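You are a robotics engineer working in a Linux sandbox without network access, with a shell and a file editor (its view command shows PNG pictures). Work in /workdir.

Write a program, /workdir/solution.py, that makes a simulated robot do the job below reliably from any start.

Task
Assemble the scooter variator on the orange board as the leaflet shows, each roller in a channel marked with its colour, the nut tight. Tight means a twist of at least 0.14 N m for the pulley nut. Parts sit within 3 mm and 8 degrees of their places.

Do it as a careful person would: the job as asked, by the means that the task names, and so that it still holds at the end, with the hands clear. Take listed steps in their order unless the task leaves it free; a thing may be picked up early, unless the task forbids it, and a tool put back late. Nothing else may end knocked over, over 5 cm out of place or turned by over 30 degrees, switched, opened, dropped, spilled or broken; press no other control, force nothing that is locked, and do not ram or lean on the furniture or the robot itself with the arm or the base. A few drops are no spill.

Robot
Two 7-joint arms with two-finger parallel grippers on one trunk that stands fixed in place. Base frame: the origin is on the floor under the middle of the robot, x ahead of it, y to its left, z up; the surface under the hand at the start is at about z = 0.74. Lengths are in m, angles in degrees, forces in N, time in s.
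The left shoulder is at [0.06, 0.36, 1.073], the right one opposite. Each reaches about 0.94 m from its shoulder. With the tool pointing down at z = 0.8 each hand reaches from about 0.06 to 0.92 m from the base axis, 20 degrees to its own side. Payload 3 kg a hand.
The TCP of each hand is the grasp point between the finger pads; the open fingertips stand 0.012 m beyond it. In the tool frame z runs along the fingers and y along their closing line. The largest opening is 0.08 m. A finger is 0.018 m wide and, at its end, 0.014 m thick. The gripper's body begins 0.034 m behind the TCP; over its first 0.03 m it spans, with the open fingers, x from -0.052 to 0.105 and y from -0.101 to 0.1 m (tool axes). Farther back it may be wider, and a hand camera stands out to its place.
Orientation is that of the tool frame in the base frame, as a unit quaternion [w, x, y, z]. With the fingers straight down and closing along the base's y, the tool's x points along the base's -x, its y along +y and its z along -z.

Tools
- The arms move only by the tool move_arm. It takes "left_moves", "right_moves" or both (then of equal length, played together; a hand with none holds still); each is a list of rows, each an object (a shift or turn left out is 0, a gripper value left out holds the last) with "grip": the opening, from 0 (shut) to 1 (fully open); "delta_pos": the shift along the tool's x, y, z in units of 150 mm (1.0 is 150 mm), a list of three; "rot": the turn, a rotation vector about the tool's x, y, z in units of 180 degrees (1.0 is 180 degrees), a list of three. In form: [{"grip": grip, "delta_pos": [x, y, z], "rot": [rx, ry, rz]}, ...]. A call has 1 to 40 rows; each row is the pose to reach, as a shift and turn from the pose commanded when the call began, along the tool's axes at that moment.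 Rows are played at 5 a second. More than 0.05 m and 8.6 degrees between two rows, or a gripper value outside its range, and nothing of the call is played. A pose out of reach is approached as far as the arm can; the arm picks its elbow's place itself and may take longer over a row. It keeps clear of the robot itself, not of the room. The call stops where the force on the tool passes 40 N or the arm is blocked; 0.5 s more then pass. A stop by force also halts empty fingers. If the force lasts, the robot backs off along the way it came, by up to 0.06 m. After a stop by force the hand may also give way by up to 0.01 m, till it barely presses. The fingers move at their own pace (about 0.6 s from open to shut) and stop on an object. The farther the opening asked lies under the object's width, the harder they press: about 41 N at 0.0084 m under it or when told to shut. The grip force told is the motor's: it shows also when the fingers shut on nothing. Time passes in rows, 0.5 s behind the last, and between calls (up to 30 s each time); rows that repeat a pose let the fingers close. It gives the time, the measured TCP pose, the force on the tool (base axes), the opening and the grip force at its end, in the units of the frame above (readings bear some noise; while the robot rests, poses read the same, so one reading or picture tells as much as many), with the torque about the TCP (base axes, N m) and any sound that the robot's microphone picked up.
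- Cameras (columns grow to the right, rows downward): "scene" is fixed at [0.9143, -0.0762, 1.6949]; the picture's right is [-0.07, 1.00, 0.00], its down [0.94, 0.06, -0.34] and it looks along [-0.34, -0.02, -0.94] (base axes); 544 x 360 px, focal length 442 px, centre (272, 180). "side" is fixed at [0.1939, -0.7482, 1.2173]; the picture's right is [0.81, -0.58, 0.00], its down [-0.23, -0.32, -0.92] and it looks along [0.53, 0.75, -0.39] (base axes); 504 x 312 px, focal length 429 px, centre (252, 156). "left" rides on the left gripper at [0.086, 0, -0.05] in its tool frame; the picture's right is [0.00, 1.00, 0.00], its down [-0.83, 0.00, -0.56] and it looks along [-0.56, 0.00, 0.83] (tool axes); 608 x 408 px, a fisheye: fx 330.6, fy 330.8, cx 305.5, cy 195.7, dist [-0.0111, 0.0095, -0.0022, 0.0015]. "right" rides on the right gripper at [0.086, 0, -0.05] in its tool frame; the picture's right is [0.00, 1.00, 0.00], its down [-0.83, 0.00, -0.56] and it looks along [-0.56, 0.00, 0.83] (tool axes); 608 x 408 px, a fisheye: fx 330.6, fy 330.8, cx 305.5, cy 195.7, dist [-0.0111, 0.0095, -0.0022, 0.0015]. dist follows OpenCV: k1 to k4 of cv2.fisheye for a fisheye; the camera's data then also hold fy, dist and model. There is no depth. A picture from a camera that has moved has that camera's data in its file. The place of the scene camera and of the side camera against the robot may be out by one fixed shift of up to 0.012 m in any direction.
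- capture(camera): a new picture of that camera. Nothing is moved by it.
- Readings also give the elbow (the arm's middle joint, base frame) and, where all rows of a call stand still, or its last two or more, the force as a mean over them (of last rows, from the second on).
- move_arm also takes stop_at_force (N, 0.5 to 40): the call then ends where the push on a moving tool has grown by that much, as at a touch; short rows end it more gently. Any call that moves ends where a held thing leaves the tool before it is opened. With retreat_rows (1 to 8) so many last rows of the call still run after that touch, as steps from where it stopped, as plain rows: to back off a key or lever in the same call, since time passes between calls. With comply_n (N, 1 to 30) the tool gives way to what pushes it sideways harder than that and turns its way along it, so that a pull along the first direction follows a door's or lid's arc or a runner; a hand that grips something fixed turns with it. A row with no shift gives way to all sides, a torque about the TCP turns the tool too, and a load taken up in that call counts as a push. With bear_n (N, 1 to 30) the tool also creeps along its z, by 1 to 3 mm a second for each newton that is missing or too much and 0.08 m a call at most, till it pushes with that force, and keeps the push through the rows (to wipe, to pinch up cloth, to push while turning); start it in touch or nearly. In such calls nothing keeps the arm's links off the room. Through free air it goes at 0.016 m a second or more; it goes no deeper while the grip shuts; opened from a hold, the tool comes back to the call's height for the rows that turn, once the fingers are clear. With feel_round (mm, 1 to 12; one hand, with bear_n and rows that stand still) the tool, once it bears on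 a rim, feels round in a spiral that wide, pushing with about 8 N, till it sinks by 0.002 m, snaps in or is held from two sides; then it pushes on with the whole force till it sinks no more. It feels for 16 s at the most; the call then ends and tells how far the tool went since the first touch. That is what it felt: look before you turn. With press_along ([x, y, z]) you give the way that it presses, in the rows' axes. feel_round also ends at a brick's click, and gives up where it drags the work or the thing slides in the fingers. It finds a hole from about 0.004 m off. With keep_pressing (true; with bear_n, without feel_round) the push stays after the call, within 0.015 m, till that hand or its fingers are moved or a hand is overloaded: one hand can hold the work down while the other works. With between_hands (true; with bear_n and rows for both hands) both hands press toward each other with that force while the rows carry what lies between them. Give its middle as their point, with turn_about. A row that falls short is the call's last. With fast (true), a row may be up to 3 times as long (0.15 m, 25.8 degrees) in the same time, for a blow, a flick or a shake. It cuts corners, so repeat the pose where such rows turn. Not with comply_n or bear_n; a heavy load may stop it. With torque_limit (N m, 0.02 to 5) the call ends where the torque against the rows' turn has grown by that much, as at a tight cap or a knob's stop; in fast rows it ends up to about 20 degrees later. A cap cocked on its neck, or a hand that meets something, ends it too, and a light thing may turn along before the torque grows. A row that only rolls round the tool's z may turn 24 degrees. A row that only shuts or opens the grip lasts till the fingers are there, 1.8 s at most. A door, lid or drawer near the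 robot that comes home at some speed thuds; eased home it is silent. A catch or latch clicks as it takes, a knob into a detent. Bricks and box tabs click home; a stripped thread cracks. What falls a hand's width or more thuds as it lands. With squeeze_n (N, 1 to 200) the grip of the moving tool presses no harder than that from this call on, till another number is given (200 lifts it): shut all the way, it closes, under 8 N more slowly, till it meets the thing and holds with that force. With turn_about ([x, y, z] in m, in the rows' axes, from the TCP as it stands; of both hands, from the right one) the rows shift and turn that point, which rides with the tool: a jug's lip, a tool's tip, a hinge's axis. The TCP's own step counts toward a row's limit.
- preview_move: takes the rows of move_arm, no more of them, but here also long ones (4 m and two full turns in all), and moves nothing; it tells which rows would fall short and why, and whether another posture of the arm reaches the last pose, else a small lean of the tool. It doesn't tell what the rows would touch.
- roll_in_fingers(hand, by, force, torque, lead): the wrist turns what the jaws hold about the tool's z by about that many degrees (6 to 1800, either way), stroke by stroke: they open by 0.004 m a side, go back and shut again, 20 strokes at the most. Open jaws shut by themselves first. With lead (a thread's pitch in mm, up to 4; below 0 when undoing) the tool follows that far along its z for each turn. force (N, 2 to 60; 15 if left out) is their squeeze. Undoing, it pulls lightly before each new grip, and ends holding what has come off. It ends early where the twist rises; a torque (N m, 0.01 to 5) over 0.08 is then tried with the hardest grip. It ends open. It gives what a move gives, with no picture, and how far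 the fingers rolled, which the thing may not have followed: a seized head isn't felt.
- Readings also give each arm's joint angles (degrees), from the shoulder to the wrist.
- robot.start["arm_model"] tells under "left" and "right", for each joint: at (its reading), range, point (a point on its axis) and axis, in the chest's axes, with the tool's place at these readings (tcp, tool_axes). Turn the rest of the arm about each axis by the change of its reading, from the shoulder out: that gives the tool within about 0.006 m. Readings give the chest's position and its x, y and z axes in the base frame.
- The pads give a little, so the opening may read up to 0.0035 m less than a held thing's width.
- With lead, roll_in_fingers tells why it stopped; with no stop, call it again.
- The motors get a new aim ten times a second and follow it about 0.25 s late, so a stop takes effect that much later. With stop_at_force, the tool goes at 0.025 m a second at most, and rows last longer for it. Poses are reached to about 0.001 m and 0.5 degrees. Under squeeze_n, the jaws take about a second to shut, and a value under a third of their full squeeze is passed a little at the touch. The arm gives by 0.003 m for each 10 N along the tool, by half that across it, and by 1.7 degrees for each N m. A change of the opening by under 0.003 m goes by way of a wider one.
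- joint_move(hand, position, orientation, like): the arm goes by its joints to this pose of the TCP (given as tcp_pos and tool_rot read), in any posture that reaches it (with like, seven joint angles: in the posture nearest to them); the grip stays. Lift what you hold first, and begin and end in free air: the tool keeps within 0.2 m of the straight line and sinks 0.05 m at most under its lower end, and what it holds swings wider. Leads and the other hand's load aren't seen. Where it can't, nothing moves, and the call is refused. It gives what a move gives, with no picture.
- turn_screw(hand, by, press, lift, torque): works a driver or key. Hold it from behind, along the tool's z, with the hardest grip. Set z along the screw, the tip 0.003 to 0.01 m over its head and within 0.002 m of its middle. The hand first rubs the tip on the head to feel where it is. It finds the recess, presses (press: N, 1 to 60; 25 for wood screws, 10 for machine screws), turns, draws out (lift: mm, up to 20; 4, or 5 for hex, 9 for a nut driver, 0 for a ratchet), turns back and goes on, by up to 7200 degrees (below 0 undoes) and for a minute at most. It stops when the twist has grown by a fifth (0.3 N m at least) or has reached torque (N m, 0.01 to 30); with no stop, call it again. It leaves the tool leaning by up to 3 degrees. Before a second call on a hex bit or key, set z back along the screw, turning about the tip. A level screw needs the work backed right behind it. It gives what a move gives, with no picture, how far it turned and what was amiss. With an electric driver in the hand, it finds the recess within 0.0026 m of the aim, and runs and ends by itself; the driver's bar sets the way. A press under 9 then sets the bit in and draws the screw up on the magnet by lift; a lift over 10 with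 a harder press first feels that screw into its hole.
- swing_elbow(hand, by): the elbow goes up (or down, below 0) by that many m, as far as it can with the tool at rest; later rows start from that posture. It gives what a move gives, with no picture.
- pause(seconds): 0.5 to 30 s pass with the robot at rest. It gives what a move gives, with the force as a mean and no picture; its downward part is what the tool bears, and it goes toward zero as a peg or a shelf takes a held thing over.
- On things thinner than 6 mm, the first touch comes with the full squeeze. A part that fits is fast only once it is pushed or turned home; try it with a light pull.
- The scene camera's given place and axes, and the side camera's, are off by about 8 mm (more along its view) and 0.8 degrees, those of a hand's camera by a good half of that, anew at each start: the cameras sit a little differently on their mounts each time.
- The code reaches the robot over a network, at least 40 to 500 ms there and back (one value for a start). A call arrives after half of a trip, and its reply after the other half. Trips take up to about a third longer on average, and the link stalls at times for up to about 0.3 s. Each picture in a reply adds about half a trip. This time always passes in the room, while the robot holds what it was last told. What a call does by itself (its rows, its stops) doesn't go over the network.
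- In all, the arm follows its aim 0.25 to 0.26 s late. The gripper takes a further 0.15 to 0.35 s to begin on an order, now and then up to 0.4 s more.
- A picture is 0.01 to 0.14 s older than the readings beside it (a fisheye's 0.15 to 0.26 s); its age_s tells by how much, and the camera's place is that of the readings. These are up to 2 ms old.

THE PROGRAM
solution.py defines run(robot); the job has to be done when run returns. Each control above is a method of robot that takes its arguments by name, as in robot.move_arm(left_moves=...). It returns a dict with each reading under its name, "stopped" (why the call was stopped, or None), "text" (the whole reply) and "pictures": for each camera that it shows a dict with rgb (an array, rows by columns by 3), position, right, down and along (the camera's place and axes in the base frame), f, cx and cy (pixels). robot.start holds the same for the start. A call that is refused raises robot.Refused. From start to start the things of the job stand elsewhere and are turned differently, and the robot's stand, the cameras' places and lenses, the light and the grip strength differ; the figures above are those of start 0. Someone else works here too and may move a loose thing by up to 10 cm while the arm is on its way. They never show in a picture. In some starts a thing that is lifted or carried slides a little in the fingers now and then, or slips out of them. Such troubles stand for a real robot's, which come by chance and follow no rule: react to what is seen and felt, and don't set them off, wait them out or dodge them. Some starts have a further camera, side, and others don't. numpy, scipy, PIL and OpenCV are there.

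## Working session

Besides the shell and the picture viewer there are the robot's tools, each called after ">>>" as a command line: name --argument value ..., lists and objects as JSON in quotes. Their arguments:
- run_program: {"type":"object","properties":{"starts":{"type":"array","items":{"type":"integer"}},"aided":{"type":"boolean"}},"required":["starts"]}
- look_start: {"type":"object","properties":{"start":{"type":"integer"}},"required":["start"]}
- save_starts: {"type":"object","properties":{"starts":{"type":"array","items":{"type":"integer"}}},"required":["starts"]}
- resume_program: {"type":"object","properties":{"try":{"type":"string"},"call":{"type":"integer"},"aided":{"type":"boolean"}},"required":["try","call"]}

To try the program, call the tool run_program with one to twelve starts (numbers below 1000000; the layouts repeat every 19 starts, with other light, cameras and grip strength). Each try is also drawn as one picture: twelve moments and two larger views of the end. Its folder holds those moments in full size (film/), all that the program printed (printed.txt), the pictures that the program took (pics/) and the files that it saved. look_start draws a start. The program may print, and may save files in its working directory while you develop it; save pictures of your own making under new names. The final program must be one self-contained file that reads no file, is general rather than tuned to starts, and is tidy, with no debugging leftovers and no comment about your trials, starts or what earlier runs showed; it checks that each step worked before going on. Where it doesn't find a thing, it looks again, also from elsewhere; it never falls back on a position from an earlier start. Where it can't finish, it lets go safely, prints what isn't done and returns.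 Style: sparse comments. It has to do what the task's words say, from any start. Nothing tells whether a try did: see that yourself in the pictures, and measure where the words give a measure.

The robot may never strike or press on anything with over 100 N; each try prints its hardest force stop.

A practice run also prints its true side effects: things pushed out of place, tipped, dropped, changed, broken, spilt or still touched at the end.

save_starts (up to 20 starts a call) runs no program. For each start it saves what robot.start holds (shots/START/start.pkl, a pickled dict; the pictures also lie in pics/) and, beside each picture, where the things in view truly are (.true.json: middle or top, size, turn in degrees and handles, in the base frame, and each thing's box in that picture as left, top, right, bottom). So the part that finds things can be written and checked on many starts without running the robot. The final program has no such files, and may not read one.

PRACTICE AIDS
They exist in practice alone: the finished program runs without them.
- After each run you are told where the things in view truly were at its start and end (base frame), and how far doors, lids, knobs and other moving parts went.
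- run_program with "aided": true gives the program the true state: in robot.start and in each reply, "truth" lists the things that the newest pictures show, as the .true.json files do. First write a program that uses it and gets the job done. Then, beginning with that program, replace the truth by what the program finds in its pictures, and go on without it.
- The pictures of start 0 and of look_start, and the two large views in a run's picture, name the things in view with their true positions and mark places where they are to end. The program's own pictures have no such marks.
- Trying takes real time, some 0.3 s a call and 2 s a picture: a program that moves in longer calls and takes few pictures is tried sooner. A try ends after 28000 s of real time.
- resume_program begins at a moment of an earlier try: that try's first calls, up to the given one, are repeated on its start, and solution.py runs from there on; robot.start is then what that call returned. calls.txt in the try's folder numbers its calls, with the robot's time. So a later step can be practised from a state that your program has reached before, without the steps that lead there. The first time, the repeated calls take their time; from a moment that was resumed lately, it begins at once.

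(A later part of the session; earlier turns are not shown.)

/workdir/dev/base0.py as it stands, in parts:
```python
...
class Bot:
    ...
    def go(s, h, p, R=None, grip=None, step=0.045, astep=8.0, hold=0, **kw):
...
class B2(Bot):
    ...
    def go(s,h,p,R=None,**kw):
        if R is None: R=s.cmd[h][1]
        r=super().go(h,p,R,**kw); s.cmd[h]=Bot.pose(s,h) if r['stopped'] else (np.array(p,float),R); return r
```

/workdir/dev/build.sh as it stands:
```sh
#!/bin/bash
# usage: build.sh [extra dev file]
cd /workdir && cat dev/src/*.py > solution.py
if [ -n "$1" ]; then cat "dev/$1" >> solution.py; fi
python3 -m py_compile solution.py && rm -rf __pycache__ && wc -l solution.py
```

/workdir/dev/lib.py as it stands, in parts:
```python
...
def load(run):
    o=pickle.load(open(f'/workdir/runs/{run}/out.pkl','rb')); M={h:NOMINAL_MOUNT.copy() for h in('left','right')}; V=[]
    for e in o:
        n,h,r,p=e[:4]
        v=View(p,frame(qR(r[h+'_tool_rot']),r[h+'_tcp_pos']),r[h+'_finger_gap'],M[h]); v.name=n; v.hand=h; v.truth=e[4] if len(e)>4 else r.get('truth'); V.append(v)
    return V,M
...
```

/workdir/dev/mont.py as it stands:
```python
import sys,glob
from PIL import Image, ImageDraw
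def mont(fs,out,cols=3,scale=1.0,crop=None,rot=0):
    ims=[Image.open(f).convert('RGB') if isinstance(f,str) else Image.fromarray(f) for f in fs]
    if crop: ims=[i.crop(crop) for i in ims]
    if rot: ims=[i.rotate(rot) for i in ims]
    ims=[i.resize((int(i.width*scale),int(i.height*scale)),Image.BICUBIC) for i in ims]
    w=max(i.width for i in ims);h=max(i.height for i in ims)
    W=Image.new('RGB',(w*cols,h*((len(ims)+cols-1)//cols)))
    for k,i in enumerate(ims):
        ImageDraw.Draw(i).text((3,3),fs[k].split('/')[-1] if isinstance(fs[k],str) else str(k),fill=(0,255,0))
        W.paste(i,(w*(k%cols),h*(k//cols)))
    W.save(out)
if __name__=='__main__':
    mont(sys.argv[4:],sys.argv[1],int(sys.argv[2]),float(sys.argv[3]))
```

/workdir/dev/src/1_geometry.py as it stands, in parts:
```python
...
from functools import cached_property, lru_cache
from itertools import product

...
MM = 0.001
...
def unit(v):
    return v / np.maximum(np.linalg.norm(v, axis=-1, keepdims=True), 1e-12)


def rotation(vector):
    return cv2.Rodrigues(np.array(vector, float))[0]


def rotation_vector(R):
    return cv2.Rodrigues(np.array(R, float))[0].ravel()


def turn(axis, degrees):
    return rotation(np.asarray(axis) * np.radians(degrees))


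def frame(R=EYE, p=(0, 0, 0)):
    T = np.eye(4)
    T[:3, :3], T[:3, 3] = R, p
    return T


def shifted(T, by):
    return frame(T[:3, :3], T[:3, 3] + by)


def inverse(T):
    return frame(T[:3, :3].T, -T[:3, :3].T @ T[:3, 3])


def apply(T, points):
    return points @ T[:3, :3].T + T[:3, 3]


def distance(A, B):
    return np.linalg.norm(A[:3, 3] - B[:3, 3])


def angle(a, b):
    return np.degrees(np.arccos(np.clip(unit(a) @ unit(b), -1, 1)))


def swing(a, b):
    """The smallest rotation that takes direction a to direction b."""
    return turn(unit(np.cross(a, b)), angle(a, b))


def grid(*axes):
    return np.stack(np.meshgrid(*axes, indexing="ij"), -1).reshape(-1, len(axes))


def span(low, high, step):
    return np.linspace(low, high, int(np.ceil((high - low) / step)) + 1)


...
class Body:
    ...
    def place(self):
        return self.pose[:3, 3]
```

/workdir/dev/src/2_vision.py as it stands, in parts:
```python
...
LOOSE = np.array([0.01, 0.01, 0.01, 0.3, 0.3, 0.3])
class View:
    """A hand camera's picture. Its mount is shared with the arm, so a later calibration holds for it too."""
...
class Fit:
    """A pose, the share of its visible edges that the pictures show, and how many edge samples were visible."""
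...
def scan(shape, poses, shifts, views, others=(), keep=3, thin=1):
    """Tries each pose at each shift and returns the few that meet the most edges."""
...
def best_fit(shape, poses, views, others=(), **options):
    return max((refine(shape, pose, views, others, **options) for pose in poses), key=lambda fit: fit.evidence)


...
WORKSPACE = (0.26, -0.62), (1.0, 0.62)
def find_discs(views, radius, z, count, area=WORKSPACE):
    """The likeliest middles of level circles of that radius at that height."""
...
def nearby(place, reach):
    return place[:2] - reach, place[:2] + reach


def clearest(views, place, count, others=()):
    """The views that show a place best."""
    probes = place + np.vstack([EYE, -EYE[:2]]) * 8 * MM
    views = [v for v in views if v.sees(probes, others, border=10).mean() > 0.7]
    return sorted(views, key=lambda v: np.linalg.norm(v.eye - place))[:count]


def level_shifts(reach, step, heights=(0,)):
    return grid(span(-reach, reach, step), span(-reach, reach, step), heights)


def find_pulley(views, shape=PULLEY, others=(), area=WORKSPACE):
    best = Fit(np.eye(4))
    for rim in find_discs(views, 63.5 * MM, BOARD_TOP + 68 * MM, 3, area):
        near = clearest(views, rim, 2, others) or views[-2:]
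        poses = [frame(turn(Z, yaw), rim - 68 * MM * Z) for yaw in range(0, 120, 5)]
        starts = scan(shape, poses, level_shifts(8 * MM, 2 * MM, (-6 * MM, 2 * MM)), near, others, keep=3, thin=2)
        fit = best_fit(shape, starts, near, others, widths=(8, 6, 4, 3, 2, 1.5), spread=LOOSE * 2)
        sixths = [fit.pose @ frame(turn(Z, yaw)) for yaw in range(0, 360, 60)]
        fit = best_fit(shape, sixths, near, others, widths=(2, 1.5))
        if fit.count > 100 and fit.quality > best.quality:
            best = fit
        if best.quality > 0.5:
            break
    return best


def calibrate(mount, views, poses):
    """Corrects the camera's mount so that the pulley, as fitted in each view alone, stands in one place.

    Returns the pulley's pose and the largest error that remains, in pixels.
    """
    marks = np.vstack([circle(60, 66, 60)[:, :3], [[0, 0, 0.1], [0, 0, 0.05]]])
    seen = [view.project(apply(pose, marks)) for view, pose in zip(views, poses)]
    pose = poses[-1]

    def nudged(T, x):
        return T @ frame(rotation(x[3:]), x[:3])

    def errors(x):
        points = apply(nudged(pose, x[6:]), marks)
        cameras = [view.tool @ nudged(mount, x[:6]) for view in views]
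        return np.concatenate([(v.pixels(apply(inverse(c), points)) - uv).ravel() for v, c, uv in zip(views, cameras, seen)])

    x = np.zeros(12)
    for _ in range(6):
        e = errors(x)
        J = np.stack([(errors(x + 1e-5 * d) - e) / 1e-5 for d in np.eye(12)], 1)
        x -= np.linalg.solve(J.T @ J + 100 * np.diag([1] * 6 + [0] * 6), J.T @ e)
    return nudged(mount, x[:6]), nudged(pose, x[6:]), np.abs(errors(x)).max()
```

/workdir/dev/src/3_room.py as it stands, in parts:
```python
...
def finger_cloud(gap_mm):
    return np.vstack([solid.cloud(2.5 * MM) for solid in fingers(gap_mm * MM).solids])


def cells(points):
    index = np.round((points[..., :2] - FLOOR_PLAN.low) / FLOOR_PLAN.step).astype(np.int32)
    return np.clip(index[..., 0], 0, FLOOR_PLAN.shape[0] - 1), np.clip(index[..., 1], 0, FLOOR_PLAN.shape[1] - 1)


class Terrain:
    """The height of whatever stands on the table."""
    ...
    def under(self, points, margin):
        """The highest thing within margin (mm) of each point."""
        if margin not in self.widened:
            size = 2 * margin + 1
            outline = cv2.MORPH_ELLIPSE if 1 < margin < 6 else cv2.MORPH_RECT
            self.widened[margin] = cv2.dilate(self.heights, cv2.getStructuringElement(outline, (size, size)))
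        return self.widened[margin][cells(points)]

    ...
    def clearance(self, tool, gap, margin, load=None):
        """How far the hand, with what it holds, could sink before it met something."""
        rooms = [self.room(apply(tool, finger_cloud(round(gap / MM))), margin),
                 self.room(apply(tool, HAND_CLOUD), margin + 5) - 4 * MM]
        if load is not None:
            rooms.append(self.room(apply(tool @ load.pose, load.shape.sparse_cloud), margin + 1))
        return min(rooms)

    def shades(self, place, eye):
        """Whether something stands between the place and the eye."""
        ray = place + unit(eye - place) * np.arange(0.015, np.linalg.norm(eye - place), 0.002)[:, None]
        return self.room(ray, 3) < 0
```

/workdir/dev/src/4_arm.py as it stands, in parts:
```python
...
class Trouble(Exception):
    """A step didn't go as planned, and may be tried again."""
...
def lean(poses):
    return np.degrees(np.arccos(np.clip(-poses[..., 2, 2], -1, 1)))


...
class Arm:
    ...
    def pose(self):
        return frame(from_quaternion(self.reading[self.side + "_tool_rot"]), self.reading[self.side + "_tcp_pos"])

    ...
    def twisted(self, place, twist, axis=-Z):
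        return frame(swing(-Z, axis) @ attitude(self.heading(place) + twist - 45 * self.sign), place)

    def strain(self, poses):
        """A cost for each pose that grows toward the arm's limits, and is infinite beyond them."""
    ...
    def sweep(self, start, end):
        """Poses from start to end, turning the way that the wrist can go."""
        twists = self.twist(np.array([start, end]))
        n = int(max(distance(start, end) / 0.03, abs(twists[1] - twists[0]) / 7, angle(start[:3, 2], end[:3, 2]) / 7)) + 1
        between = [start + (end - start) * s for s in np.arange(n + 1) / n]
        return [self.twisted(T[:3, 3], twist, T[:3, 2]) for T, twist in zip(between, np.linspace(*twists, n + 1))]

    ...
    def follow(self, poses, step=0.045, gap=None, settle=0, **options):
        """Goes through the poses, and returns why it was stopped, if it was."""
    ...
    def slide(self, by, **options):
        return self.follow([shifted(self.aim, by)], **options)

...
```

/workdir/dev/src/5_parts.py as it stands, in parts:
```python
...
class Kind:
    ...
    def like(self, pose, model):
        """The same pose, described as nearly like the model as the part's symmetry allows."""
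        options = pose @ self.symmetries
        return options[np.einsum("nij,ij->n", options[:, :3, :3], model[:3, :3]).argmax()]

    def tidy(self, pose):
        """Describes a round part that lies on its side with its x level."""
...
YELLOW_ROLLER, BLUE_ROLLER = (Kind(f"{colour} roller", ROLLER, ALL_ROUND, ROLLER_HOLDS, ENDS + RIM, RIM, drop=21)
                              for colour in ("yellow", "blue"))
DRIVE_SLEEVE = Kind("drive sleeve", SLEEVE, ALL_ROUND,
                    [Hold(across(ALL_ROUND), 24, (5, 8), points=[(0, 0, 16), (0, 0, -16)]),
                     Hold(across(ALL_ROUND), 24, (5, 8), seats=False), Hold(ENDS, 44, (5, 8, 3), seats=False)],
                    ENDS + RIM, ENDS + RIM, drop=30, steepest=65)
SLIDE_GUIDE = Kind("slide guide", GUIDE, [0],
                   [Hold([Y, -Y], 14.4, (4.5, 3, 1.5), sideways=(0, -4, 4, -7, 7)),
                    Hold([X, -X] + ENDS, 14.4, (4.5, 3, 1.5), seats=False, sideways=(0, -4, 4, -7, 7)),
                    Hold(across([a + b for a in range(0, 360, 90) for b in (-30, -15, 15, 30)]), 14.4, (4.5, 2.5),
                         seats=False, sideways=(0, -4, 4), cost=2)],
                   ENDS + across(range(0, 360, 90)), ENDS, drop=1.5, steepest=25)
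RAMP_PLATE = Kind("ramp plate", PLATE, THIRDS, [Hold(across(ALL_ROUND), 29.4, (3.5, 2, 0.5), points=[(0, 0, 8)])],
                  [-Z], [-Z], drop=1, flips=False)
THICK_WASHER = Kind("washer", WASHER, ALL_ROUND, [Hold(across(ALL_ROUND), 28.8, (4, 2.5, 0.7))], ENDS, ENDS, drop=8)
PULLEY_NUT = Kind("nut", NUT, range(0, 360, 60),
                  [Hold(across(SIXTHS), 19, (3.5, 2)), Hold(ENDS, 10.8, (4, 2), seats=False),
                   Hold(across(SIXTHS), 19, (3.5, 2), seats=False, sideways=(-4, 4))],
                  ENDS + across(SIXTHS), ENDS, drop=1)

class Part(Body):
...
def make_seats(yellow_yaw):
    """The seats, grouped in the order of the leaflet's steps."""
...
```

```bash
cd /workdir/dev && cat > src/7_plans.py <<'EOF'


# ---------------------------------------------------------------- planning

SLACK = 6 * MM
APPROACHES = ((14 * MM, 4, 0.0), (9 * MM, 2, 0.8), (4.5 * MM, 1, 2.5))


class Plan:
    """A grip on a part, and a goal for it: a pose at a seat, or without a seat, a pose on the table."""

    def __init__(self, cost, arm, grip, width, opening, goal, seat=None):
        self.cost, self.arm, self.grip, self.width, self.opening = cost, arm, grip, width, opening
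        self.goal, self.seat = goal, seat


def pickups(arm, part, terrain, seating):
    """The grips that the arm can reach without touching anything, with their costs, the plainest first."""
    grips, widths, costs, seats = part.kind.grips
    tools = part.pose @ grips
    costs = costs + arm.strain(tools) + 4 * np.abs(tools[:, 2, 1])
    costs[(lean(tools) > 58) | (np.abs(tools[:, 2, 1]) > 0.6) | (seating & ~seats)] = np.inf
    for k in np.argsort(costs)[:np.isfinite(costs).sum()]:
        if terrain.clearance(tools[k], widths[k] + APPROACHES[-1][0], 1) > 0.6 * MM:
            extra, penalty = next((extra, penalty) for extra, margin, penalty in APPROACHES
                                  if terrain.clearance(tools[k], widths[k] + extra, margin) > 0.6 * MM)
            yield costs[k], penalty, grips[k], widths[k], widths[k] + extra


def delivery(arm, kind, grip, width, pulley, seats, terrain):
    """The best way to a seat with that grip: its cost, the part's pose at the release, and the seat."""
    best = np.inf, None, None
    for seat in seats:
        for rank, release in enumerate(seat.releases):
            goals = release @ kind.symmetries
            tools = pulley @ goals @ grip
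            costs = arm.strain(tools) + 0.7 * rank + np.abs(arm.twist(tools)) / 300
            costs[lean(goals @ grip) > kind.steepest] = np.inf
            for k in np.argsort(costs):
                if costs[k] >= best[0]:
                    break
                lift = max(0, 0.8 * MM - terrain.clearance(tools[k], width + SLACK, 1))
                if lift <= kind.drop and costs[k] + lift / 0.006 < best[0]:
                    best = costs[k] + lift / 0.006, shifted(goals[k], lift * Z), seat
    return best


def seating_plan(arm, part, terrain, pulley, seats):
    best, known = None, {}
    for cost, penalty, grip, width, opening in pickups(arm, part, terrain, seating=True):
        if best and cost >= best.cost - min(found[0] for found in known.values()) + 1:
            break
        key = np.round(np.append(grip[2], np.hypot(*grip[:2, 3])) if part.kind.round else grip, 4) + 0.0
        if key.tobytes() not in known:
            known[key.tobytes()] = delivery(arm, part.kind, grip, width, pulley, seats, terrain)
        more, goal, seat = known[key.tobytes()]
        if seat and (not best or cost + penalty + more < best.cost):
            best = Plan(cost + penalty + more, arm, grip, width, opening, goal, seat)
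    return best


def free_spot(terrain, near):
    """A level place with room for the hand all round, in easy reach of both arms."""
    spots = grid(span(0.42, 0.66, 0.02), span(-0.3, 0.3, 0.02), [0])
    spots[:, 2] = terrain.under(spots, 1)
    level = terrain.under(spots, 30) - np.min([terrain.under(spots + by, 1) for by in level_shifts(0.03, 0.03)], 0) < MM
    crowded = sum(terrain.under(spots, reach) > spots[:, 2] + height for reach, height in ((60, 0.002), (100, 0.03), (135, 0.03)))
    return spots[np.argmin(np.linalg.norm(spots - near, axis=1) + crowded + 10 * ~level)]


def set_down(arm, kind, grip, width, spot, terrain):
    """The best way to put a part down with that grip: its cost, and the part's pose at the release."""
    tools = np.array([frame(arm.twisted(spot, twist)[:3, :3] @ turn(Y, tilt), spot)
                      for twist in range(-90, 91, 45) for tilt in range(-30, 56, 5)])
    goals = tools @ inverse(grip)
    below = -goals[:, 2, :3]
    askew, unwanted = (np.degrees(np.arccos(np.clip((below @ faces.T).max(1), -1, 1))) for faces in (kind.faces, kind.wanted))
    costs = arm.strain(tools) / 2 + askew / 10 + 8 * (unwanted > askew + 1)
    costs[askew > (8 if kind.round or kind is RAMP_PLATE else 30)] = np.inf
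    for k in np.argsort(costs)[:np.isfinite(costs).sum()]:
        goal = frame(goals[k, :3, :3], spot)
        goal = shifted(goal, (spot[2] + 0.5 * MM - apply(goal, kind.shape.sparse_cloud)[:, 2].min()) * Z)
        lift = max(0, 0.8 * MM - terrain.clearance(goal @ grip, width + SLACK, 1))
        if lift < 2 * MM:
            return costs[k], shifted(goal, lift * Z)
    return np.inf, None


def staging_plan(arm, part, terrain):
    """For a part that no grip would take to its seat: a way to a free spot, the right way up if it can be."""
    best, spot = None, free_spot(terrain, part.place)
    for cost, penalty, grip, width, opening in islice(pickups(arm, part, terrain, seating=False), 400):
        if best and cost >= best.cost:
            break
        more, goal = set_down(arm, part.kind, grip, width, spot, terrain)
        if goal is not None and (not best or cost + penalty + more < best.cost):
            best = Plan(cost + penalty + more, arm, grip, width, opening, goal)
    return best


def route(arm, target, gap, terrain):
    """A way to the target that rises no higher than it must."""
    poses = arm.sweep(arm.aim, target)
    heights = np.array([pose[2, 3] + max(0, 0.012 - terrain.clearance(pose, gap, 12, arm.load)) for pose in poses])
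    heights[1:] = np.maximum(heights[1:], heights[:-1])
    heights[:-1] = np.maximum(heights[1:], heights[:-1])
    heights = np.minimum(np.maximum.accumulate(heights), np.maximum.accumulate(heights[::-1])[::-1])
    return [shifted(pose, (z - pose[2, 3]) * Z) for pose, z in zip(poses, heights)] + [target]


def viewpoint(arm, place, terrain, earlier=(), reach=0.17, near=None):
    """A tool pose from which the camera sees the place, from another side than the earlier eyes did."""
    off_axis = -18 if arm.load is not None and arm.load.kind is RAMP_PLATE else 0
    sight = arm.mount[:3, :3] @ turn(X, -off_axis) @ Z
    tools = np.array([shifted(T, -T[:3, :3] @ (arm.mount[:3, 3] + sight * reach * farther))
                      for twist, tilt, farther in product(range(-135, 136, 15), (-25, -12, 0, 15, 30), (1, 1.3, 1.7))
                      for T in [arm.twisted(place, twist) @ frame(turn(Y, tilt))]])
    eyes = (tools @ arm.mount)[:, :3, 3]
    costs = arm.strain(tools) + np.linalg.norm(eyes - place, axis=1) / reach * 3
    costs += np.abs(arm.twist(tools) - arm.twist(arm.aim if near is None else near)) / 90
    for eye in earlier:
        costs += np.maximum(40 - np.degrees(np.arccos(np.clip(unit(eyes - place) @ unit(eye - place), -1, 1))), 0) / 6
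    for k in np.argsort(costs)[:np.isfinite(costs).sum()]:
        if terrain.clearance(tools[k], OPEN, 12, arm.load) > 0.012 and not terrain.shades(place + 8 * MM * Z, eyes[k]):
            return tools[k]
    raise Trouble("there is no clear view of the place")
EOF
sed -i 's/^from itertools import product/from itertools import islice, product/' src/1_geometry.py
sed -i 's/ENDS + across(SIXTHS), ENDS, drop=1)/ENDS + across(SIXTHS), ENDS, drop=1, steepest=1)/' src/5_parts.py
cat > t5.py <<'EOF'
from lib import *
import json
KINDS={'yellow roller':YELLOW_ROLLER,'blue roller':BLUE_ROLLER,'drive sleeve':DRIVE_SLEEVE,'slide guide':SLIDE_GUIDE,'ramp plate':RAMP_PLATE,'thick washer':THICK_WASHER,'pulley nut':PULLEY_NUT}
class R: pass
def things(st):
    out=[]
    for c in ('scene','left','right','side'):
        try: T=json.load(open(f'/workdir/shots/{st}/pics/000_{c}.true.json'))['things']
        except FileNotFoundError: continue
        for t in T:
            if not any(t['name']==o['name'] and t['centre']==o['centre'] for o in out): out.append(t)
    return out
if __name__=='__main__':
  for st in (7,9,10,12,16,17,11,15):
    print(st,[(t['name'][-6:],t['centre'],t['yaw'],t['tilt']) for t in things(st) if t['name'] in KINDS and t['tilt'] not in (0,) and 'roller' not in t['name']])
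EOF
python3 t5.py
```

```text
7 [(' guide', [0.833, -0.056, 0.747], -97.0, 90)]
9 [('sleeve', [0.513, -0.28, 0.752], 88.0, 90)]
10 [('sleeve', [0.787, 0.163, 0.756], -89.0, 77)]
12 [(' guide', [0.656, 0.297, 0.747], 114.0, 90)]
16 [('sleeve', [0.895, 0.11, 0.752], -90.0, 90)]
17 [(' guide', [0.601, 0.203, 0.747], -112.0, 90), ('ey nut', [0.663, -0.405, 0.751], -144.0, 47)]
11 [(' plate', [0.684, -0.206, 0.757], 98.0, 10)]
15 [(' plate', [0.77, -0.353, 0.757], 110.0, 10)]
```

```bash
cd /workdir/dev && cat > src/8_job.py <<'EOF'


# ---------------------------------------------------------------- the job

TIGHT = 0.22
ATTEMPTS = 8


class Job:
    def __init__(self, robot):
        self.robot = robot
        self.arms = [Arm(robot, side) for side in ("left", "right")]
        self.ground = np.full(FLOOR_PLAN.shape, TABLE, np.float32)
        self.pulley = self.board = None
        self.loose, self.steps = [], []

    # ---- what is where

    def bodies(self, without=None):
        seated = [Part(seat.kind, self.pulley @ seat.pose) for step in self.steps for seat in step if seat.filled]
        fixed = [Body(shape, pose) for shape, pose in ((PULLEY, self.pulley), (BOARD, self.board)) if pose is not None]
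        return fixed + seated + [part for part in self.loose if part is not without]

    def terrain(self, without=None):
        ground = self.ground.copy()
        if self.board is not None:
            rows, columns = cells(apply(self.board, np.c_[BOARD_CORNERS, np.zeros(4)] * MM))
            outline = cv2.fillConvexPoly(np.zeros_like(ground), np.c_[columns, rows].astype(np.int32), BOARD_TOP)
            ground = np.maximum(ground, outline)
        return Terrain(ground, self.bodies(without))

    def refit_pulley(self, arm, views):
        """Corrects the pulley's pose by these views, and tells whether they showed it well."""
        others = [body for body in self.bodies() if body.shape is not PULLEY]
        if arm.load is not None:
            others.append(Body(arm.load.shape, views[-1].tool @ arm.load.pose))
        fit = refine(PULLEY, self.pulley, views, others, spread=np.array([2 * MM] * 3 + [0.01, 0.01, 0.02]))
        if fit.quality < 0.5 or fit.count < 80:
            return False
        self.pulley = fit.pose
        return True

    # ---- moving about

    def travel(self, arm, target, gap=None):
        for other in self.arms:
            if other is not arm and distance(other.pose, other.rest) > 0.02:
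                other.go(route(other, other.rest, OPEN, self.terrain()), gap=0)
        arm.go(route(arm, target, max(arm.gap, gap or 0), self.terrain()), gap=gap)

    def glance(self, arm, place, earlier=(), **options):
        self.travel(arm, viewpoint(arm, place, self.terrain(), earlier, **options))
        return arm.look()

    # ---- taking a part

    def plan(self, part, seats, arms):
        terrain = self.terrain(without=part)
        for plans in ((seating_plan(arm, part, terrain, self.pulley, seats) for arm in arms),
                      (staging_plan(arm, part, terrain) for arm in arms)):
            plans = [plan for plan in plans if plan]
            if plans:
                return min(plans, key=lambda plan: plan.cost + distance(plan.arm.pose, part.pose))
        raise Trouble(f"there is no room to grip the {part.kind.name}")

    def refit(self, part, views):
        fit = identify(part.kind, part.place, views, self.bodies(without=part), part.pose)
        if fit.quality < SURE:
            self.loose.remove(part)
            raise Trouble(f"the {part.kind.name} isn't where it was")
        part.pose = part.kind.tidy(part.kind.like(fit.pose, part.pose))

    def take(self, part, seats):
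        plan = self.plan(part, seats, self.arms)
        arm = plan.arm
        hover = shifted(part.pose @ plan.grip, 0.05 * Z)
        views = [self.glance(arm, part.place, [(hover @ arm.mount)[:3, 3]], near=hover)]
        for _ in range(3):
            expected = part.pose @ plan.grip
            self.travel(arm, shifted(expected, 0.045 * Z), plan.opening)
            views = views[-1:] + [arm.look()]
            self.refit(part, views)
            plan = self.plan(part, seats, [arm])
            tool = part.pose @ plan.grip
            if distance(tool, expected) < 0.015 and np.trace(tool[:3, :3].T @ expected[:3, :3]) > 2.9:
                break
        else:
            raise Trouble(f"the {part.kind.name} can't be made out")
        top = apply(part.pose, part.shape.sparse_cloud)[:, 2].max()
        above = top + 4 * MM - apply(tool, finger_cloud(round(plan.opening / MM)))[:, 2].min()
        arm.go([shifted(tool, 0.045 * Z), shifted(tool, above * Z)], gap=plan.opening, settle=1)
        arm.align(shifted(tool, above * Z), within=0.5 * MM)
        if arm.slide(-above * Z, step=3 * MM, stop_at_force=6) and distance(arm.pose, tool) > 2.5 * MM:
            raise Trouble(f"the fingers met something beside the {part.kind.name}")
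        arm.grip(0)
        if abs(arm.gap - plan.width) > 6 * MM:
            raise Trouble(f"the fingers missed the {part.kind.name}")
        arm.load = Part(part.kind, squared(inverse(arm.pose) @ part.pose, inverse(plan.grip)))
        self.loose.remove(part)
        arm.go([shifted(arm.aim, 0.02 * Z)], step=0.01)
        return plan

    # ---- putting it in place

    def check_load(self, arm, view):
        load = arm.load
        fit = refine(load.shape, view.tool @ load.pose, [view], axes=view.tool[:3, :3],
                     spread=np.array([0.3 * MM, 1 * MM, 1 * MM, 0.01, 0.03, 0.03]))
        if fit.quality < SURE:
            raise Trouble(f"the {load.kind.name} has slid in the fingers")
        load.pose = inverse(view.tool) @ fit.pose

    def put(self, plan):
        arm, kind = plan.arm, plan.seat.kind

        def tool_at(height, outward=0.0):
            goal = shifted(plan.goal, height * Z + outward * unit(plan.goal[:3, 3] * (1, 1, 0)))
            return self.pulley @ goal @ inverse(arm.load.pose)

        terrain = self.terrain()
        entry = next(h for h in np.arange(3 * MM, 0.2, MM) if terrain.clearance(tool_at(h), arm.gap, 3, arm.load) > 2 * MM)
        self.travel(arm, tool_at(entry + 6 * MM))
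        view = arm.look()
        self.check_load(arm, view)
        if not self.refit_pulley(arm, [view]):
            raise Trouble("the pulley isn't where it was")
        inward = -1.5 * MM * (kind is SLIDE_GUIDE)
        arm.align(tool_at(entry, inward))
        up = self.pulley[:3, 2]
        if kind is PULLEY_NUT:
            return self.screw_on(arm)
        bias = arm.aim @ inverse(tool_at(entry, inward))
        path = [tool_at(2.5 * MM, inward), tool_at(2.5 * MM, 0.3 * MM), tool_at(0, 0.3 * MM)] if inward else [tool_at(0)]
        stopped = arm.follow([bias @ pose for pose in path], step=2.5 * MM, stop_at_force=8)
        short = (arm.pose - tool_at(0))[:3, 3] @ up
        if stopped and short > 3 * MM:
            raise Trouble(f"the {kind.name} jammed {short / MM:.0f} mm over its seat")
        self.let_go(arm, up)
        view = arm.look()
        fit = refine(kind.shape, self.pulley @ plan.seat.pose, [view], self.bodies())
        plan.seat.filled = True

    def screw_on(self, arm):
        up = self.pulley[:3, 2]
        arm.slide(-0.012 * up, step=2 * MM, stop_at_force=4)
        for _ in range(6):
            arm.reading = self.robot.roll_in_fingers(hand=arm.side, by=1800, lead=1.5, torque=TIGHT)
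            arm.aim = arm.pose
            if arm.reading["stopped"]:
                break
        self.let_go(arm, up)
        arm.look()
        self.steps[-1][0].filled = True

    def let_go(self, arm, up=Z):
        arm.load = None
        arm.grip(arm.gap + SLACK + 1.5 * MM)
        arm.go([shifted(arm.aim, 0.015 * up)], step=0.008)
        arm.go([shifted(arm.aim, 0.035 * up)], gap=0.06)

    def stage(self, plan):
        arm, load = plan.arm, plan.arm.load
        tool = plan.goal @ plan.grip
        self.travel(arm, shifted(tool, 0.02 * Z))
        arm.align(shifted(tool, 0.008 * Z), within=MM)
        arm.slide(-0.008 * Z, step=2 * MM, stop_at_force=4)
        self.loose.append(Part(load.kind, arm.pose @ load.pose))
        self.let_go(arm)

    def fill(self, step):
        kind = step[0].kind
        for _ in range(ATTEMPTS):
            seats = [seat for seat in step if not seat.filled]
            if not seats:
                return
            part = min((p for p in self.loose if p.kind is kind), key=lambda p: distance(p.pose, self.pulley))
            plan = self.take(part, seats)
            if plan.seat:
                self.put(plan)
            else:
                self.stage(plan)


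def squared(held, planned):
    """A part's pose in the tool's frame, once the closing fingers have centred it and turned it square."""
    closing = planned[1, :3]
    R = swing(held[:3, :3] @ closing, Y) @ held[:3, :3]
    return frame(R, (held[0, 3], planned[1, 3], held[2, 3]))
EOF
cat > src/6_finding.py <<'EOF'


# ---------------------------------------------------------------- finding

SURE = 0.45


@lru_cache(maxsize=None)
def orientations(kind, tilted):
    """The ways in which a part can lie flat, or if tilted, all its ways to lie."""
    step = min(np.degrees(3 * MM / kind.shape.radius), 15) * (1.5 if tilted else 1)
    faces = kind.faces
    if tilted:
        slopes = np.arange(step, 20 if kind is RAMP_PLATE else 180, step)
        faces = [turn(Z, yaw) @ turn(X, slope) @ -Z
                 for slope in slopes for yaw in np.arange(0, 360, step / np.sin(np.radians(slope)))]
    kept, alike = [], kind.symmetries[:, :3, :3]
    known = np.zeros((0, 9))
    for face, yaw in product(faces, np.arange(0, 360, step)):
        R = turn(Z, yaw) @ (FLIP if face[2] > 0.999 else swing(face, -Z))
        if not kept or (known @ R.ravel()).max() < 1 + 2 * np.cos(np.radians(0.7 * step)):
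            kept.append(R)
            known = np.vstack([known, (R @ alike).reshape(-1, 9)])
    return [frame(R, (0, 0, -(kind.shape.sparse_cloud @ R[2]).min())) for R in kept]


def identify(kind, place, views, others, guess=None, reach=9 * MM):
    """The best fit of a part of that kind near the place."""
    best = refine(kind.shape, guess, views, others) if guess is not None else Fit(np.eye(4))
    for tilted in (False, True):
        if best.quality > 0.65:
            break
        poses = [shifted(pose, (*place[:2], TABLE)) for pose in orientations(kind, tilted)]
        shifts = level_shifts(reach, 1.5 * MM, np.array([0, 4, 8, 12, 21]) * MM)
        fit = best_fit(kind.shape, scan(kind.shape, poses, shifts, views, others), views, others)
        best = max(best, fit, key=lambda fit: fit.evidence)
    return best
EOF
cat > hook.py <<'EOF'


# ================= DEV
import pickle, time, json, traceback
KINDS={'yellow roller':YELLOW_ROLLER,'blue roller':BLUE_ROLLER,'drive sleeve':DRIVE_SLEEVE,'slide guide':SLIDE_GUIDE,'ramp plate':RAMP_PLATE,'thick washer':THICK_WASHER,'pulley nut':PULLEY_NUT}
np.set_printoptions(precision=2,suppress=True,linewidth=170)
cv2.setNumThreads(1)
LOG=[]; VIEWS=[]
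def log(*a): print(*a,flush=True)
def pp(T): return f"{np.round(T[:3,3]*1000,1)} r{np.round(np.degrees(rotation_vector(T[:3,:3])),1)}"
class Spy:
    def __init__(s,r): s._r=r; s.start=r.start; s.Refused=r.Refused; s.n=0; s.truth=None
    def __getattr__(s,k):
        f=getattr(s._r,k)
        def g(**kw):
            r=f(**kw); s.n+=1
            if 'truth' in r: s.truth=r['truth']
            h='left' if 'left_moves' in kw or kw.get('hand')=='left' else 'right'
            if k in('roll_in_fingers',): log(f'  #{s.n}',k,kw,r['text'][:700].replace('\n',' | '))
            elif r.get('stopped') or 'stop_at_force' in kw or 'bear_n' in kw: log(f'  #{s.n} {k} t={r.get("time")} stopped={r["stopped"]} F={r.get(h+"_contact_force")} gap={r.get(h+"_finger_gap")}')
            return r
        return g
_look=Arm.look
def look(s):
    v=_look(s); VIEWS.append(dict(rgb=v.rgb,f=v.focal,c=v.centre,dist=v.dist,tool=v.tool,gap=s.gap,side=s.side,mount=v.mount.copy(),truth=s.robot.truth)); v.n=len(VIEWS)-1; return v
Arm.look=look
_refine=refine
def refine(shape,start,views,*a,**k):
    f=_refine(shape,start,views,*a,**k)
    import sys
    c=sys._getframe(1).f_code.co_name
    if c in('check_load','refit_pulley','put'): log(f'  {c} v{views[-1].n} q={f.quality:.2f} n={f.count} d={pp(inverse(start)@f.pose)}')
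    return f
_identify=identify
def identify(kind,place,views,others,guess=None,**k):
    f=_identify(kind,place,views,others,guess,**k)
    if guess is not None: log(f'  identify {kind.name} v{views[-1].n} q={f.quality:.2f} n={f.count} at {f.pose[:3,3]*1000} d={pp(inverse(guess)@kind.like(f.pose,guess))}')
    return f
_take=Job.take
def take(s,part,seats):
    log(f'TAKE {part.kind.name} #{s.robot.n} t={s.arms[0].reading["time"]},{s.arms[1].reading["time"]}')
    p=_take(s,part,seats); a=p.arm
    log(f'  {a.side} cost {p.cost:.1f} width {p.width*1000:.1f} open {p.opening*1000:.1f} gap {a.gap*1000:.1f} lean {lean(a.pose):.0f} seat={p.seat is not None} goal {p.goal[:3,3]*1000} load {a.load.pose[:3,3]*1000}')
    return p
Job.take=take
_align=Arm.align
def align(s,T,**k):
    n=s.robot.n; _align(s,T,**k); log(f'  align {s.robot.n-n} err {(s.pose-T)[:3,3]*1000}')
Arm.align=align
EOF
cat hook.py > run1.py; cat >> run1.py <<'EOF'
def run(robot):
    robot=Spy(robot); job=Job(robot); T=robot.start['truth']
    try:
        for t in T:
            if t['name'] in KINDS:
                k=KINDS[t['name']]; c=np.array(t['centre']); R=turn(Z,t['yaw']+(30 if k is RAMP_PLATE else 0))
                if k is RAMP_PLATE: c[2]-=.0065
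                if t['tilt']>45: R=R@turn(X,90)
                job.loose.append(Part(k,k.tidy(frame(R,c))))
            if t['name']=='variator pulley': job.pulley=frame(turn(Z,t['yaw']+270),np.array(t['centre'])-.052*Z)
            if t['name']=='thick washer': job.board=frame(EYE,(t['centre'][0]+.085,t['centre'][1]+.19,BOARD_TOP))
        job.ground[int((job.board[0,3]+.17-.1)*1000):]=0.80
        job.ground[int((job.board[0,3]+.21-.1)*1000):]=1.0
        log(len(job.loose),'parts')
        for arm in job.arms:
            C=apply(job.pulley,.064*Z); vs=[]
            for tw,tilt in ((-120,20),(-45,-22),(45,25),(120,-10)):
                P=arm.twisted(C,tw)@frame(turn(Y,tilt)); P=shifted(P,-P[:3,:3]@(arm.mount[:3,3]+arm.mount[:3,2]*.21))
                while not np.isfinite(arm.strain(P)) or job.terrain().clearance(P,.08,12)<.012: P=shifted(P,unit(arm.shoulder-P[:3,3])*.01)
                job.travel(arm,P,0); vs.append(arm.look())
            fs=[refine(PULLEY,job.pulley,[v],widths=(16,12,8,6,4,3,2,1.5),spread=LOOSE*2) for v in vs]
            fs=[max(f,find_pulley([v],area=nearby(C,.1)),key=lambda f:f.quality) for f,v in zip(fs,vs)]
            ps=[min((f.pose@frame(turn(Z,a)) for a in THIRDS),key=lambda p:angle(p[:3,0],job.pulley[:3,0])) for f in fs]
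            arm.mount[:],job.pulley,e=calibrate(arm.mount,vs,ps); log(arm.side,[round(f.quality,2) for f in fs],e,pp(job.pulley))
        job.steps=make_seats(-30)
        for step in job.steps: job.fill(step)
    except Exception:
        traceback.print_exc()
    pickle.dump(VIEWS,open('views.pkl','wb'))
EOF
./build.sh run1.py
```

```text
1283 solution.py
```

>>> run_program --starts '[1,2]' --aided true

```text
start 1: the program ran to its end; ended at 209 s after 105 calls; force stops 0; side effects: none; picture: runs/008_start1/film.png
truly, at the start (base frame, m): variator pulley middle [0.731, -0.062, 0.804], turned 47.0 degrees; yellow roller middle [0.611, 0.189, 0.763], turned -178.0 degrees; blue roller middle [0.681, 0.191, 0.763], turned -178.0 degrees; yellow roller middle [0.613, 0.131, 0.763], turned -178.0 degrees; blue roller middle [0.683, 0.134, 0.763], turned -178.0 degrees; yellow roller middle [0.615, 0.073, 0.763], turned -178.0 degrees; blue roller middle [0.685, 0.076, 0.763], turned -178.0 degrees; slide guide middle [0.51, 0.16, 0.747], turned 63.0 degrees; slide guide middle [0.66, 0.283, 0.747], turned 51.0 degrees; slide guide middle [0.649, 0.069, 0.759], turned 162.0 degrees; drive sleeve middle [0.588, -0.069, 0.774], turned -97.0 degrees; ramp plate middle [0.741, -0.227, 0.767], turned -88.0 degrees; thick washer middle [0.612, -0.246, 0.762], turned -88.0 degrees; pulley nut middle [0.543, -0.386, 0.745], turned -103.0 degrees; orange t-shirt middle [0.808, 0.348, 0.784]; orange job board middle [0.69, -0.053, 0.753], turned -88.0 degrees
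truly, at the end (base frame, m): variator pulley middle [0.731, -0.062, 0.804], turned 47.0 degrees; yellow roller middle [0.7, -0.055, 0.813], turned -13.0 degrees; blue roller middle [0.681, 0.191, 0.763], turned -178.0 degrees; yellow roller middle [0.74, -0.091, 0.813], turned -75.0 degrees; blue roller middle [0.683, 0.134, 0.763], turned -178.0 degrees; yellow roller middle [0.752, -0.039, 0.814], turned -134.0 degrees; blue roller middle [0.685, 0.076, 0.763], turned -178.0 degrees; slide guide middle [0.51, 0.16, 0.747], turned 63.0 degrees; slide guide middle [0.66, 0.283, 0.747], turned 51.0 degrees; slide guide middle [0.649, 0.069, 0.759], turned 162.0 degrees; drive sleeve middle [0.588, -0.069, 0.774], turned -97.0 degrees; ramp plate middle [0.741, -0.227, 0.767], turned -88.0 degrees; thick washer middle [0.612, -0.246, 0.762], turned -88.0 degrees; pulley nut middle [0.543, -0.386, 0.745], turned -103.0 degrees; orange job board middle [0.69, -0.053, 0.753], turned -88.0 degrees; variator leaflet middle [0.957, -0.004, 0.873], turned -88.0 degrees
 identify yellow roller v9 q=0.64 n=103 at [615.21  73.06 763.53] d=[-0.2  0.5  0. ] r[-0.7 -0.2 -0. ]
  align 0 err [-0.3   0.27  0.64]
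  #35 move_arm t=90.6 stopped=None F=[-0.2, -0.1, 1.1] gap=0.0321
  right cost 3.0 width 18.0 open 32.0 gap 17.5 lean 10 seat=True goal [ 0.   31.3  77.59] load [0.65 0.   7.19]
  check_load v10 q=0.50 n=26 d=[0.2 0.7 0.3] r[ 0.  -0.2  0. ]
  refit_pulley v10 q=0.57 n=390 d=[ 0.1 -0.2  0.3] r[-0.2  0.2  0.2]
  align 5 err [-0.03 -0.16  0.5 ]
  #46 move_arm t=108.6 stopped=None F=[-0.6, 0.2, 1.9] gap=0.0175
  put v11 q=0.72 n=30 d=[-0.8 -0.3  1.1] r[-5.5  1.5  0. ]
TAKE yellow roller #51 t=43.7,114.7
  identify yellow roller v13 q=0.64 n=111 at [613.71 131.48 763.49] d=[-0.7  0.5  0.5] r[-2.4  2.  -0.1]
  align 1 err [0.27 0.02 0.32]
  #60 move_arm t=133.6 stopped=None F=[-0.6, 0.4, 0.0] gap=0.0323
  right cost 3.0 width 18.0 open 32.0 gap 16.9 lean 3 seat=True goal [ 27.11 -15.65  77.81] load [0.6 0.  8. ]
  check_load v14 q=0.86 n=26 d=[ 0.   0.4 -0.1] r[ 0. -0.  0.]
  refit_pulley v14 q=0.63 n=331 d=[-0.3 -0.  -0.2] r[ 0.1  0.1 -0.3]
  align 6 err [-0.2   0.51  0.03]
  #72 move_arm t=152.8 stopped=None F=[-0.5, 0.0, 1.3] gap=0.0169
  put v15 q=0.89 n=26 d=[-2.  -1.8 -1.2] r[ 4.3 -5.1  0.1]
TAKE yellow roller #77 t=43.7,158.6
  identify yellow roller v17 q=0.62 n=126 at [611.46 190.02 763.37] d=[-0.5  0.4  1. ] r[-5.9  0.5  0.7]
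  align 6 err [ 0.31 -0.39  0.65]
  #92 move_arm t=189.9 stopped=None F=[0.3, 0.0, -0.3] gap=0.0322
  left cost 3.6 width 18.0 open 32.0 gap 17.5 lean 6 seat=True goal [-27.11 -15.65  78.57] load [-0.48  0.    7.94]
  check_load v18 q=0.74 n=24 d=[-0.1  0.9  0.2] r[ 0.1  0.3 -0. ]
  refit_pulley v18 q=0.68 n=338 d=[ 0.6  0.5 -0.5] r[ 0.  -0.2 -0.2]
  align 2 err [-0.06  0.1   0.37]
  #100 move_arm t=202.3 stopped=None F=[-0.8, 0.4, 1.6] gap=0.0175
  put v19 q=0.89 n=26 d=[-0.7 -2.1  0.5] r[-3.2  1.1 -0. ]
TAKE blue roller #105 t=208.4,164.8
Traceback (most recent call last):
  File "solution.py", line 1280, in run
    for step in job.steps: job.fill(step)
                           ~~~~~~~~^^^^^^
  File "solution.py", line 1194, in fill
    plan = self.take(part, seats)
  File "solution.py", line 1247, in take
    p=_take(s,part,seats); a=p.arm
  File "solution.py", line 1091, in take
    plan = self.plan(part, seats, self.arms)
  File "solution.py", line 1081, in plan
    raise Trouble(f"there is no room to grip the {part.kind.name}")
<run_path>.Trouble: there is no room to grip the blue roller

start 2: the program ran to its end; ended at 109 s after 48 calls; force stops 0; side effects: va roller4 is still touched; picture: runs/008_start2/film.png
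truly, at the start (base frame, m): variator pulley middle [0.648, 0.056, 0.804], turned 137.0 degrees; yellow roller middle [0.56, 0.29, 0.763], turned -180.0 degrees; blue roller middle [0.63, 0.29, 0.763], turned -180.0 degrees; yellow roller middle [0.56, 0.232, 0.763], turned -180.0 degrees; blue roller middle [0.63, 0.232, 0.763], turned -180.0 degrees; yellow roller middle [0.56, 0.174, 0.763], turned -180.0 degrees; blue roller middle [0.63, 0.174, 0.763], turned -180.0 degrees; slide guide middle [0.532, 0.134, 0.759], turned 9.0 degrees; slide guide middle [0.538, 0.353, 0.747], turned 89.0 degrees; slide guide middle [0.673, 0.174, 0.759], turned -56.0 degrees; drive sleeve middle [0.453, 0.178, 0.762], turned 116.0 degrees; ramp plate middle [0.675, -0.13, 0.767], turned -90.0 degrees; thick washer middle [0.545, -0.145, 0.762], turned -90.0 degrees; pulley nut middle [0.592, -0.127, 0.757], turned -88.0 degrees; orange job board middle [0.63, 0.045, 0.753], turned -90.0 degrees; orange t-shirt middle [0.758, 0.448, 0.784]
truly, at the end (base frame, m): variator pulley middle [0.648, 0.056, 0.804], turned 137.0 degrees; yellow roller middle [0.56, 0.29, 0.763], turned -180.0 degrees; blue roller middle [0.63, 0.29, 0.763], turned -180.0 degrees; yellow roller middle [0.56, 0.232, 0.763], turned -180.0 degrees; blue roller middle [0.63, 0.232, 0.763], turned -180.0 degrees; yellow roller middle [0.637, 0.018, 0.841], turned 84.0 degrees; blue roller middle [0.63, 0.174, 0.763], turned -180.0 degrees; slide guide middle [0.532, 0.134, 0.759], turned 9.0 degrees; slide guide middle [0.538, 0.353, 0.747], turned 89.0 degrees; slide guide middle [0.673, 0.174, 0.759], turned -56.0 degrees; drive sleeve middle [0.453, 0.178, 0.762], turned 116.0 degrees; ramp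 plate middle [0.675, -0.13, 0.767], turned -90.0 degrees; thick washer middle [0.545, -0.145, 0.762], turned -90.0 degrees; pulley nut middle [0.592, -0.127, 0.757], turned -88.0 degrees; orange job board middle [0.63, 0.045, 0.753], turned -90.0 degrees; variator leaflet middle [0.912, 0.012, 0.873], turned -91.0 degrees
truly, parts that move: green flat box left front ear turns from 90 (shut) to 0 (open) degrees: -0 at the start, -0 to -0 on the way, -0 at the end
13 parts
left [np.float64(0.73), np.float64(0.71), np.float64(0.7), np.float64(0.72)] 0.4310651926911362 [648.   56.3 751.8] r[-0.   0.  47.5]
right [np.float64(0.67), np.float64(0.34), np.float64(0.71), np.float64(0.4)] 4.019757331910256 [646.4  55.2 749.2] r[-0.4  0.8 48. ]
TAKE yellow roller #27 t=37.8,58.7
  identify yellow roller v9 q=0.60 n=128 at [560.2  173.39 763.85] d=[-0.2  0.9 -0.6] r[ 0.3  0.1 -0. ]
  align 6 err [ 0.5  -0.24  0.23]
  #43 move_arm t=100.8 stopped=None F=[-0.5, 0.8, 0.0] gap=0.0321
  left cost 5.5 width 23.0 open 32.0 gap 21.7 lean 10 seat=True goal [-34.64 -20.    81.73] load [-0.31 -0.    6.3 ]
  check_load v10 q=0.58 n=44 d=[ 0.2 -0.2 -0.1] r[-1.5 -0.1 -0. ]
  refit_pulley v10 q=0.30 n=431 d=[-0.6 -0.9  0. ] r[-0.5  0.1 -0.6]
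Traceback (most recent call last):
  File "solution.py", line 1280, in run
    for step in job.steps: job.fill(step)
                           ~~~~~~~~^^^^^^
  File "solution.py", line 1196, in fill
    self.put(plan)
    ~~~~~~~~^^^^^^
  File "solution.py", line 1143, in put
    raise Trouble("the pulley isn't where it was")
<run_path>.Trouble: the pulley isn't where it was
```

```bash
cd /workdir/dev && cat >> lib.py <<'EOF'
def views(run):
    V=[]
    for i,d in enumerate(pickle.load(open(f'/workdir/runs/{run}/views.pkl','rb'))):
        v=View(dict(rgb=d['rgb'],f=d['f'][0],fy=d['f'][1],cx=d['c'][0],cy=d['c'][1],dist=d['dist']),d['tool'],d['gap'],d['mount']); v.n=i; v.hand=d['side']; v.truth=d['truth']; V.append(v)
    return V
def show(V,cols=3,scale=1.0,out='a'): mont([np.ascontiguousarray(v.rgb[::-1,::-1]) if isinstance(v,View) else v for v in V],f'/workdir/pics/{out}.png',cols,scale)
EOF
python3 - <<'EOF'
import sys; sys.path.insert(0,'/workdir/dev')
from lib import *
V=views('008_start2'); W=views('008_start1')
show([V[5],V[7],V[10],W[9],W[10],W[19]],3,0.85)
EOF
```

```text
(no output)
```

View /workdir/pics/a.png

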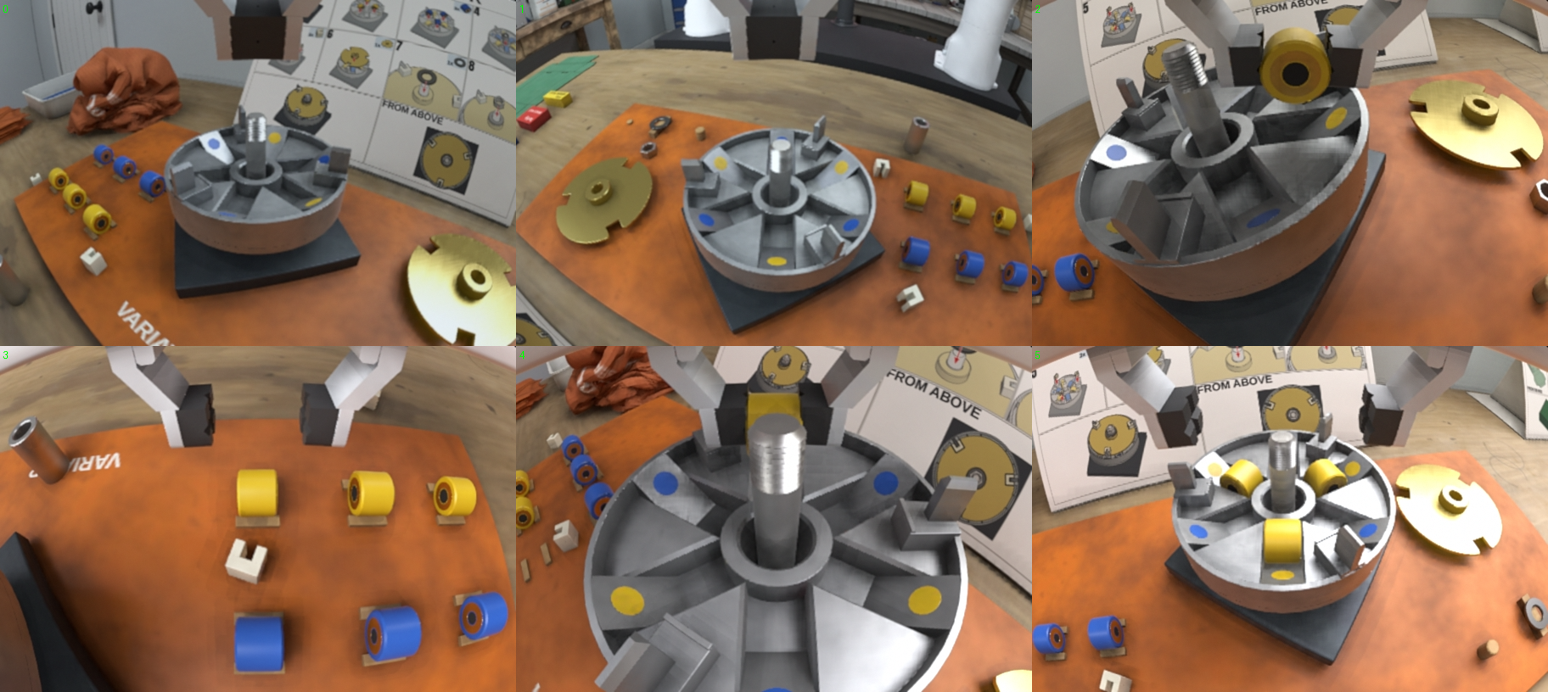

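```bash
cd /workdir/dev && python3 - <<'EOF'
s=open('src/2_vision.py').read()
a=s.index('def find_pulley'); b=s.index('def calibrate')
s=s[:a]+'''def climb(shape, fit, views, others=(), enough=0.62, tries=25):
    """Shakes a poor fit loose from the wrong edges."""
    dice = np.random.default_rng(0)
    for _ in range(tries):
        if fit.quality > enough:
            break
        jolt = frame(rotation(dice.normal(0, 0.06, 3)), dice.normal(0, 0.02 * shape.radius, 3))
        middle = frame(p=shape.edges[:, :3].mean(0))
        start = fit.pose @ middle @ jolt @ inverse(middle)
        start = shifted(start, unit(views[0].eye - start[:3, 3]) * dice.normal(0, 0.05 * shape.radius))
        trial = refine(shape, start, views, others, widths=(6, 4, 3, 2, 1.5))
        if trial.evidence > fit.evidence:
            fit = max(trial, refine(shape, trial.pose, views, others), key=lambda f: f.evidence)
    return fit


def find_pulley(views, others=(), area=WORKSPACE):
    best = Fit(np.eye(4))
    for rim in find_discs(views, 63.5 * MM, BOARD_TOP + 68 * MM, 3, area):
        near = clearest(views, rim, 2, others) or views[-2:]
        poses = [frame(turn(Z, yaw), rim - 68 * MM * Z) for yaw in range(0, 120, 5)]
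        starts = scan(PULLEY, poses, level_shifts(8 * MM, 2 * MM, (-6 * MM, 2 * MM)), near, others, keep=3, thin=2)
        fit = best_fit(PULLEY, starts, near, others, widths=(8, 6, 4, 3, 2, 1.5), spread=LOOSE * 2)
        for tries in (12, 20):
            sixths = [fit.pose @ frame(turn(Z, yaw)) for yaw in range(0, 360, 60)]
            fit = climb(PULLEY, best_fit(PULLEY, sixths, near, others, widths=(2, 1.5)), near, others, tries=tries)
        if fit.count > 100 and fit.quality > best.quality:
            best = fit
        if best.quality > 0.5:
            break
    return best


'''+s[b:]
open('src/2_vision.py','w').write(s)
EOF
cat > t6.py <<'EOF'
from lib import *
sets=[(st,[v for v in load(f'007_start{st}')[0] if v.name=='calib']) for st in (5,11,15,16,17)]+[(2,views('008_start2')[:8])]
for st,C in sets:
    t=time.time(); q=[]
    for v in C:
        T=[t for t in v.truth if t['name']=='variator pulley'][0]
        q.append(find_pulley([v],area=nearby(np.array(T['centre']),0.15)).quality)
    print(st,np.array(q),f'{time.time()-t:.1f}')
EOF
python3 t6.py
```

```text
5 [0.63 0.64 0.65 0.67 0.63 0.64 0.63 0.65] 7.4
11 [0.68 0.69 0.66 0.71 0.76 0.7  0.72 0.69] 7.1
15 [0.68 0.64 0.68 0.69 0.66 0.64 0.65 0.66] 7.3
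16 [0.65 0.66 0.67 0.71 0.63 0.61 0.67 0.67] 10.2
17 [0.72 0.67 0.69 0.69 0.74 0.72 0.76 0.75] 8.0
2 [0.73 0.71 0.7  0.72 0.67 0.66 0.71 0.7 ] 7.7
```

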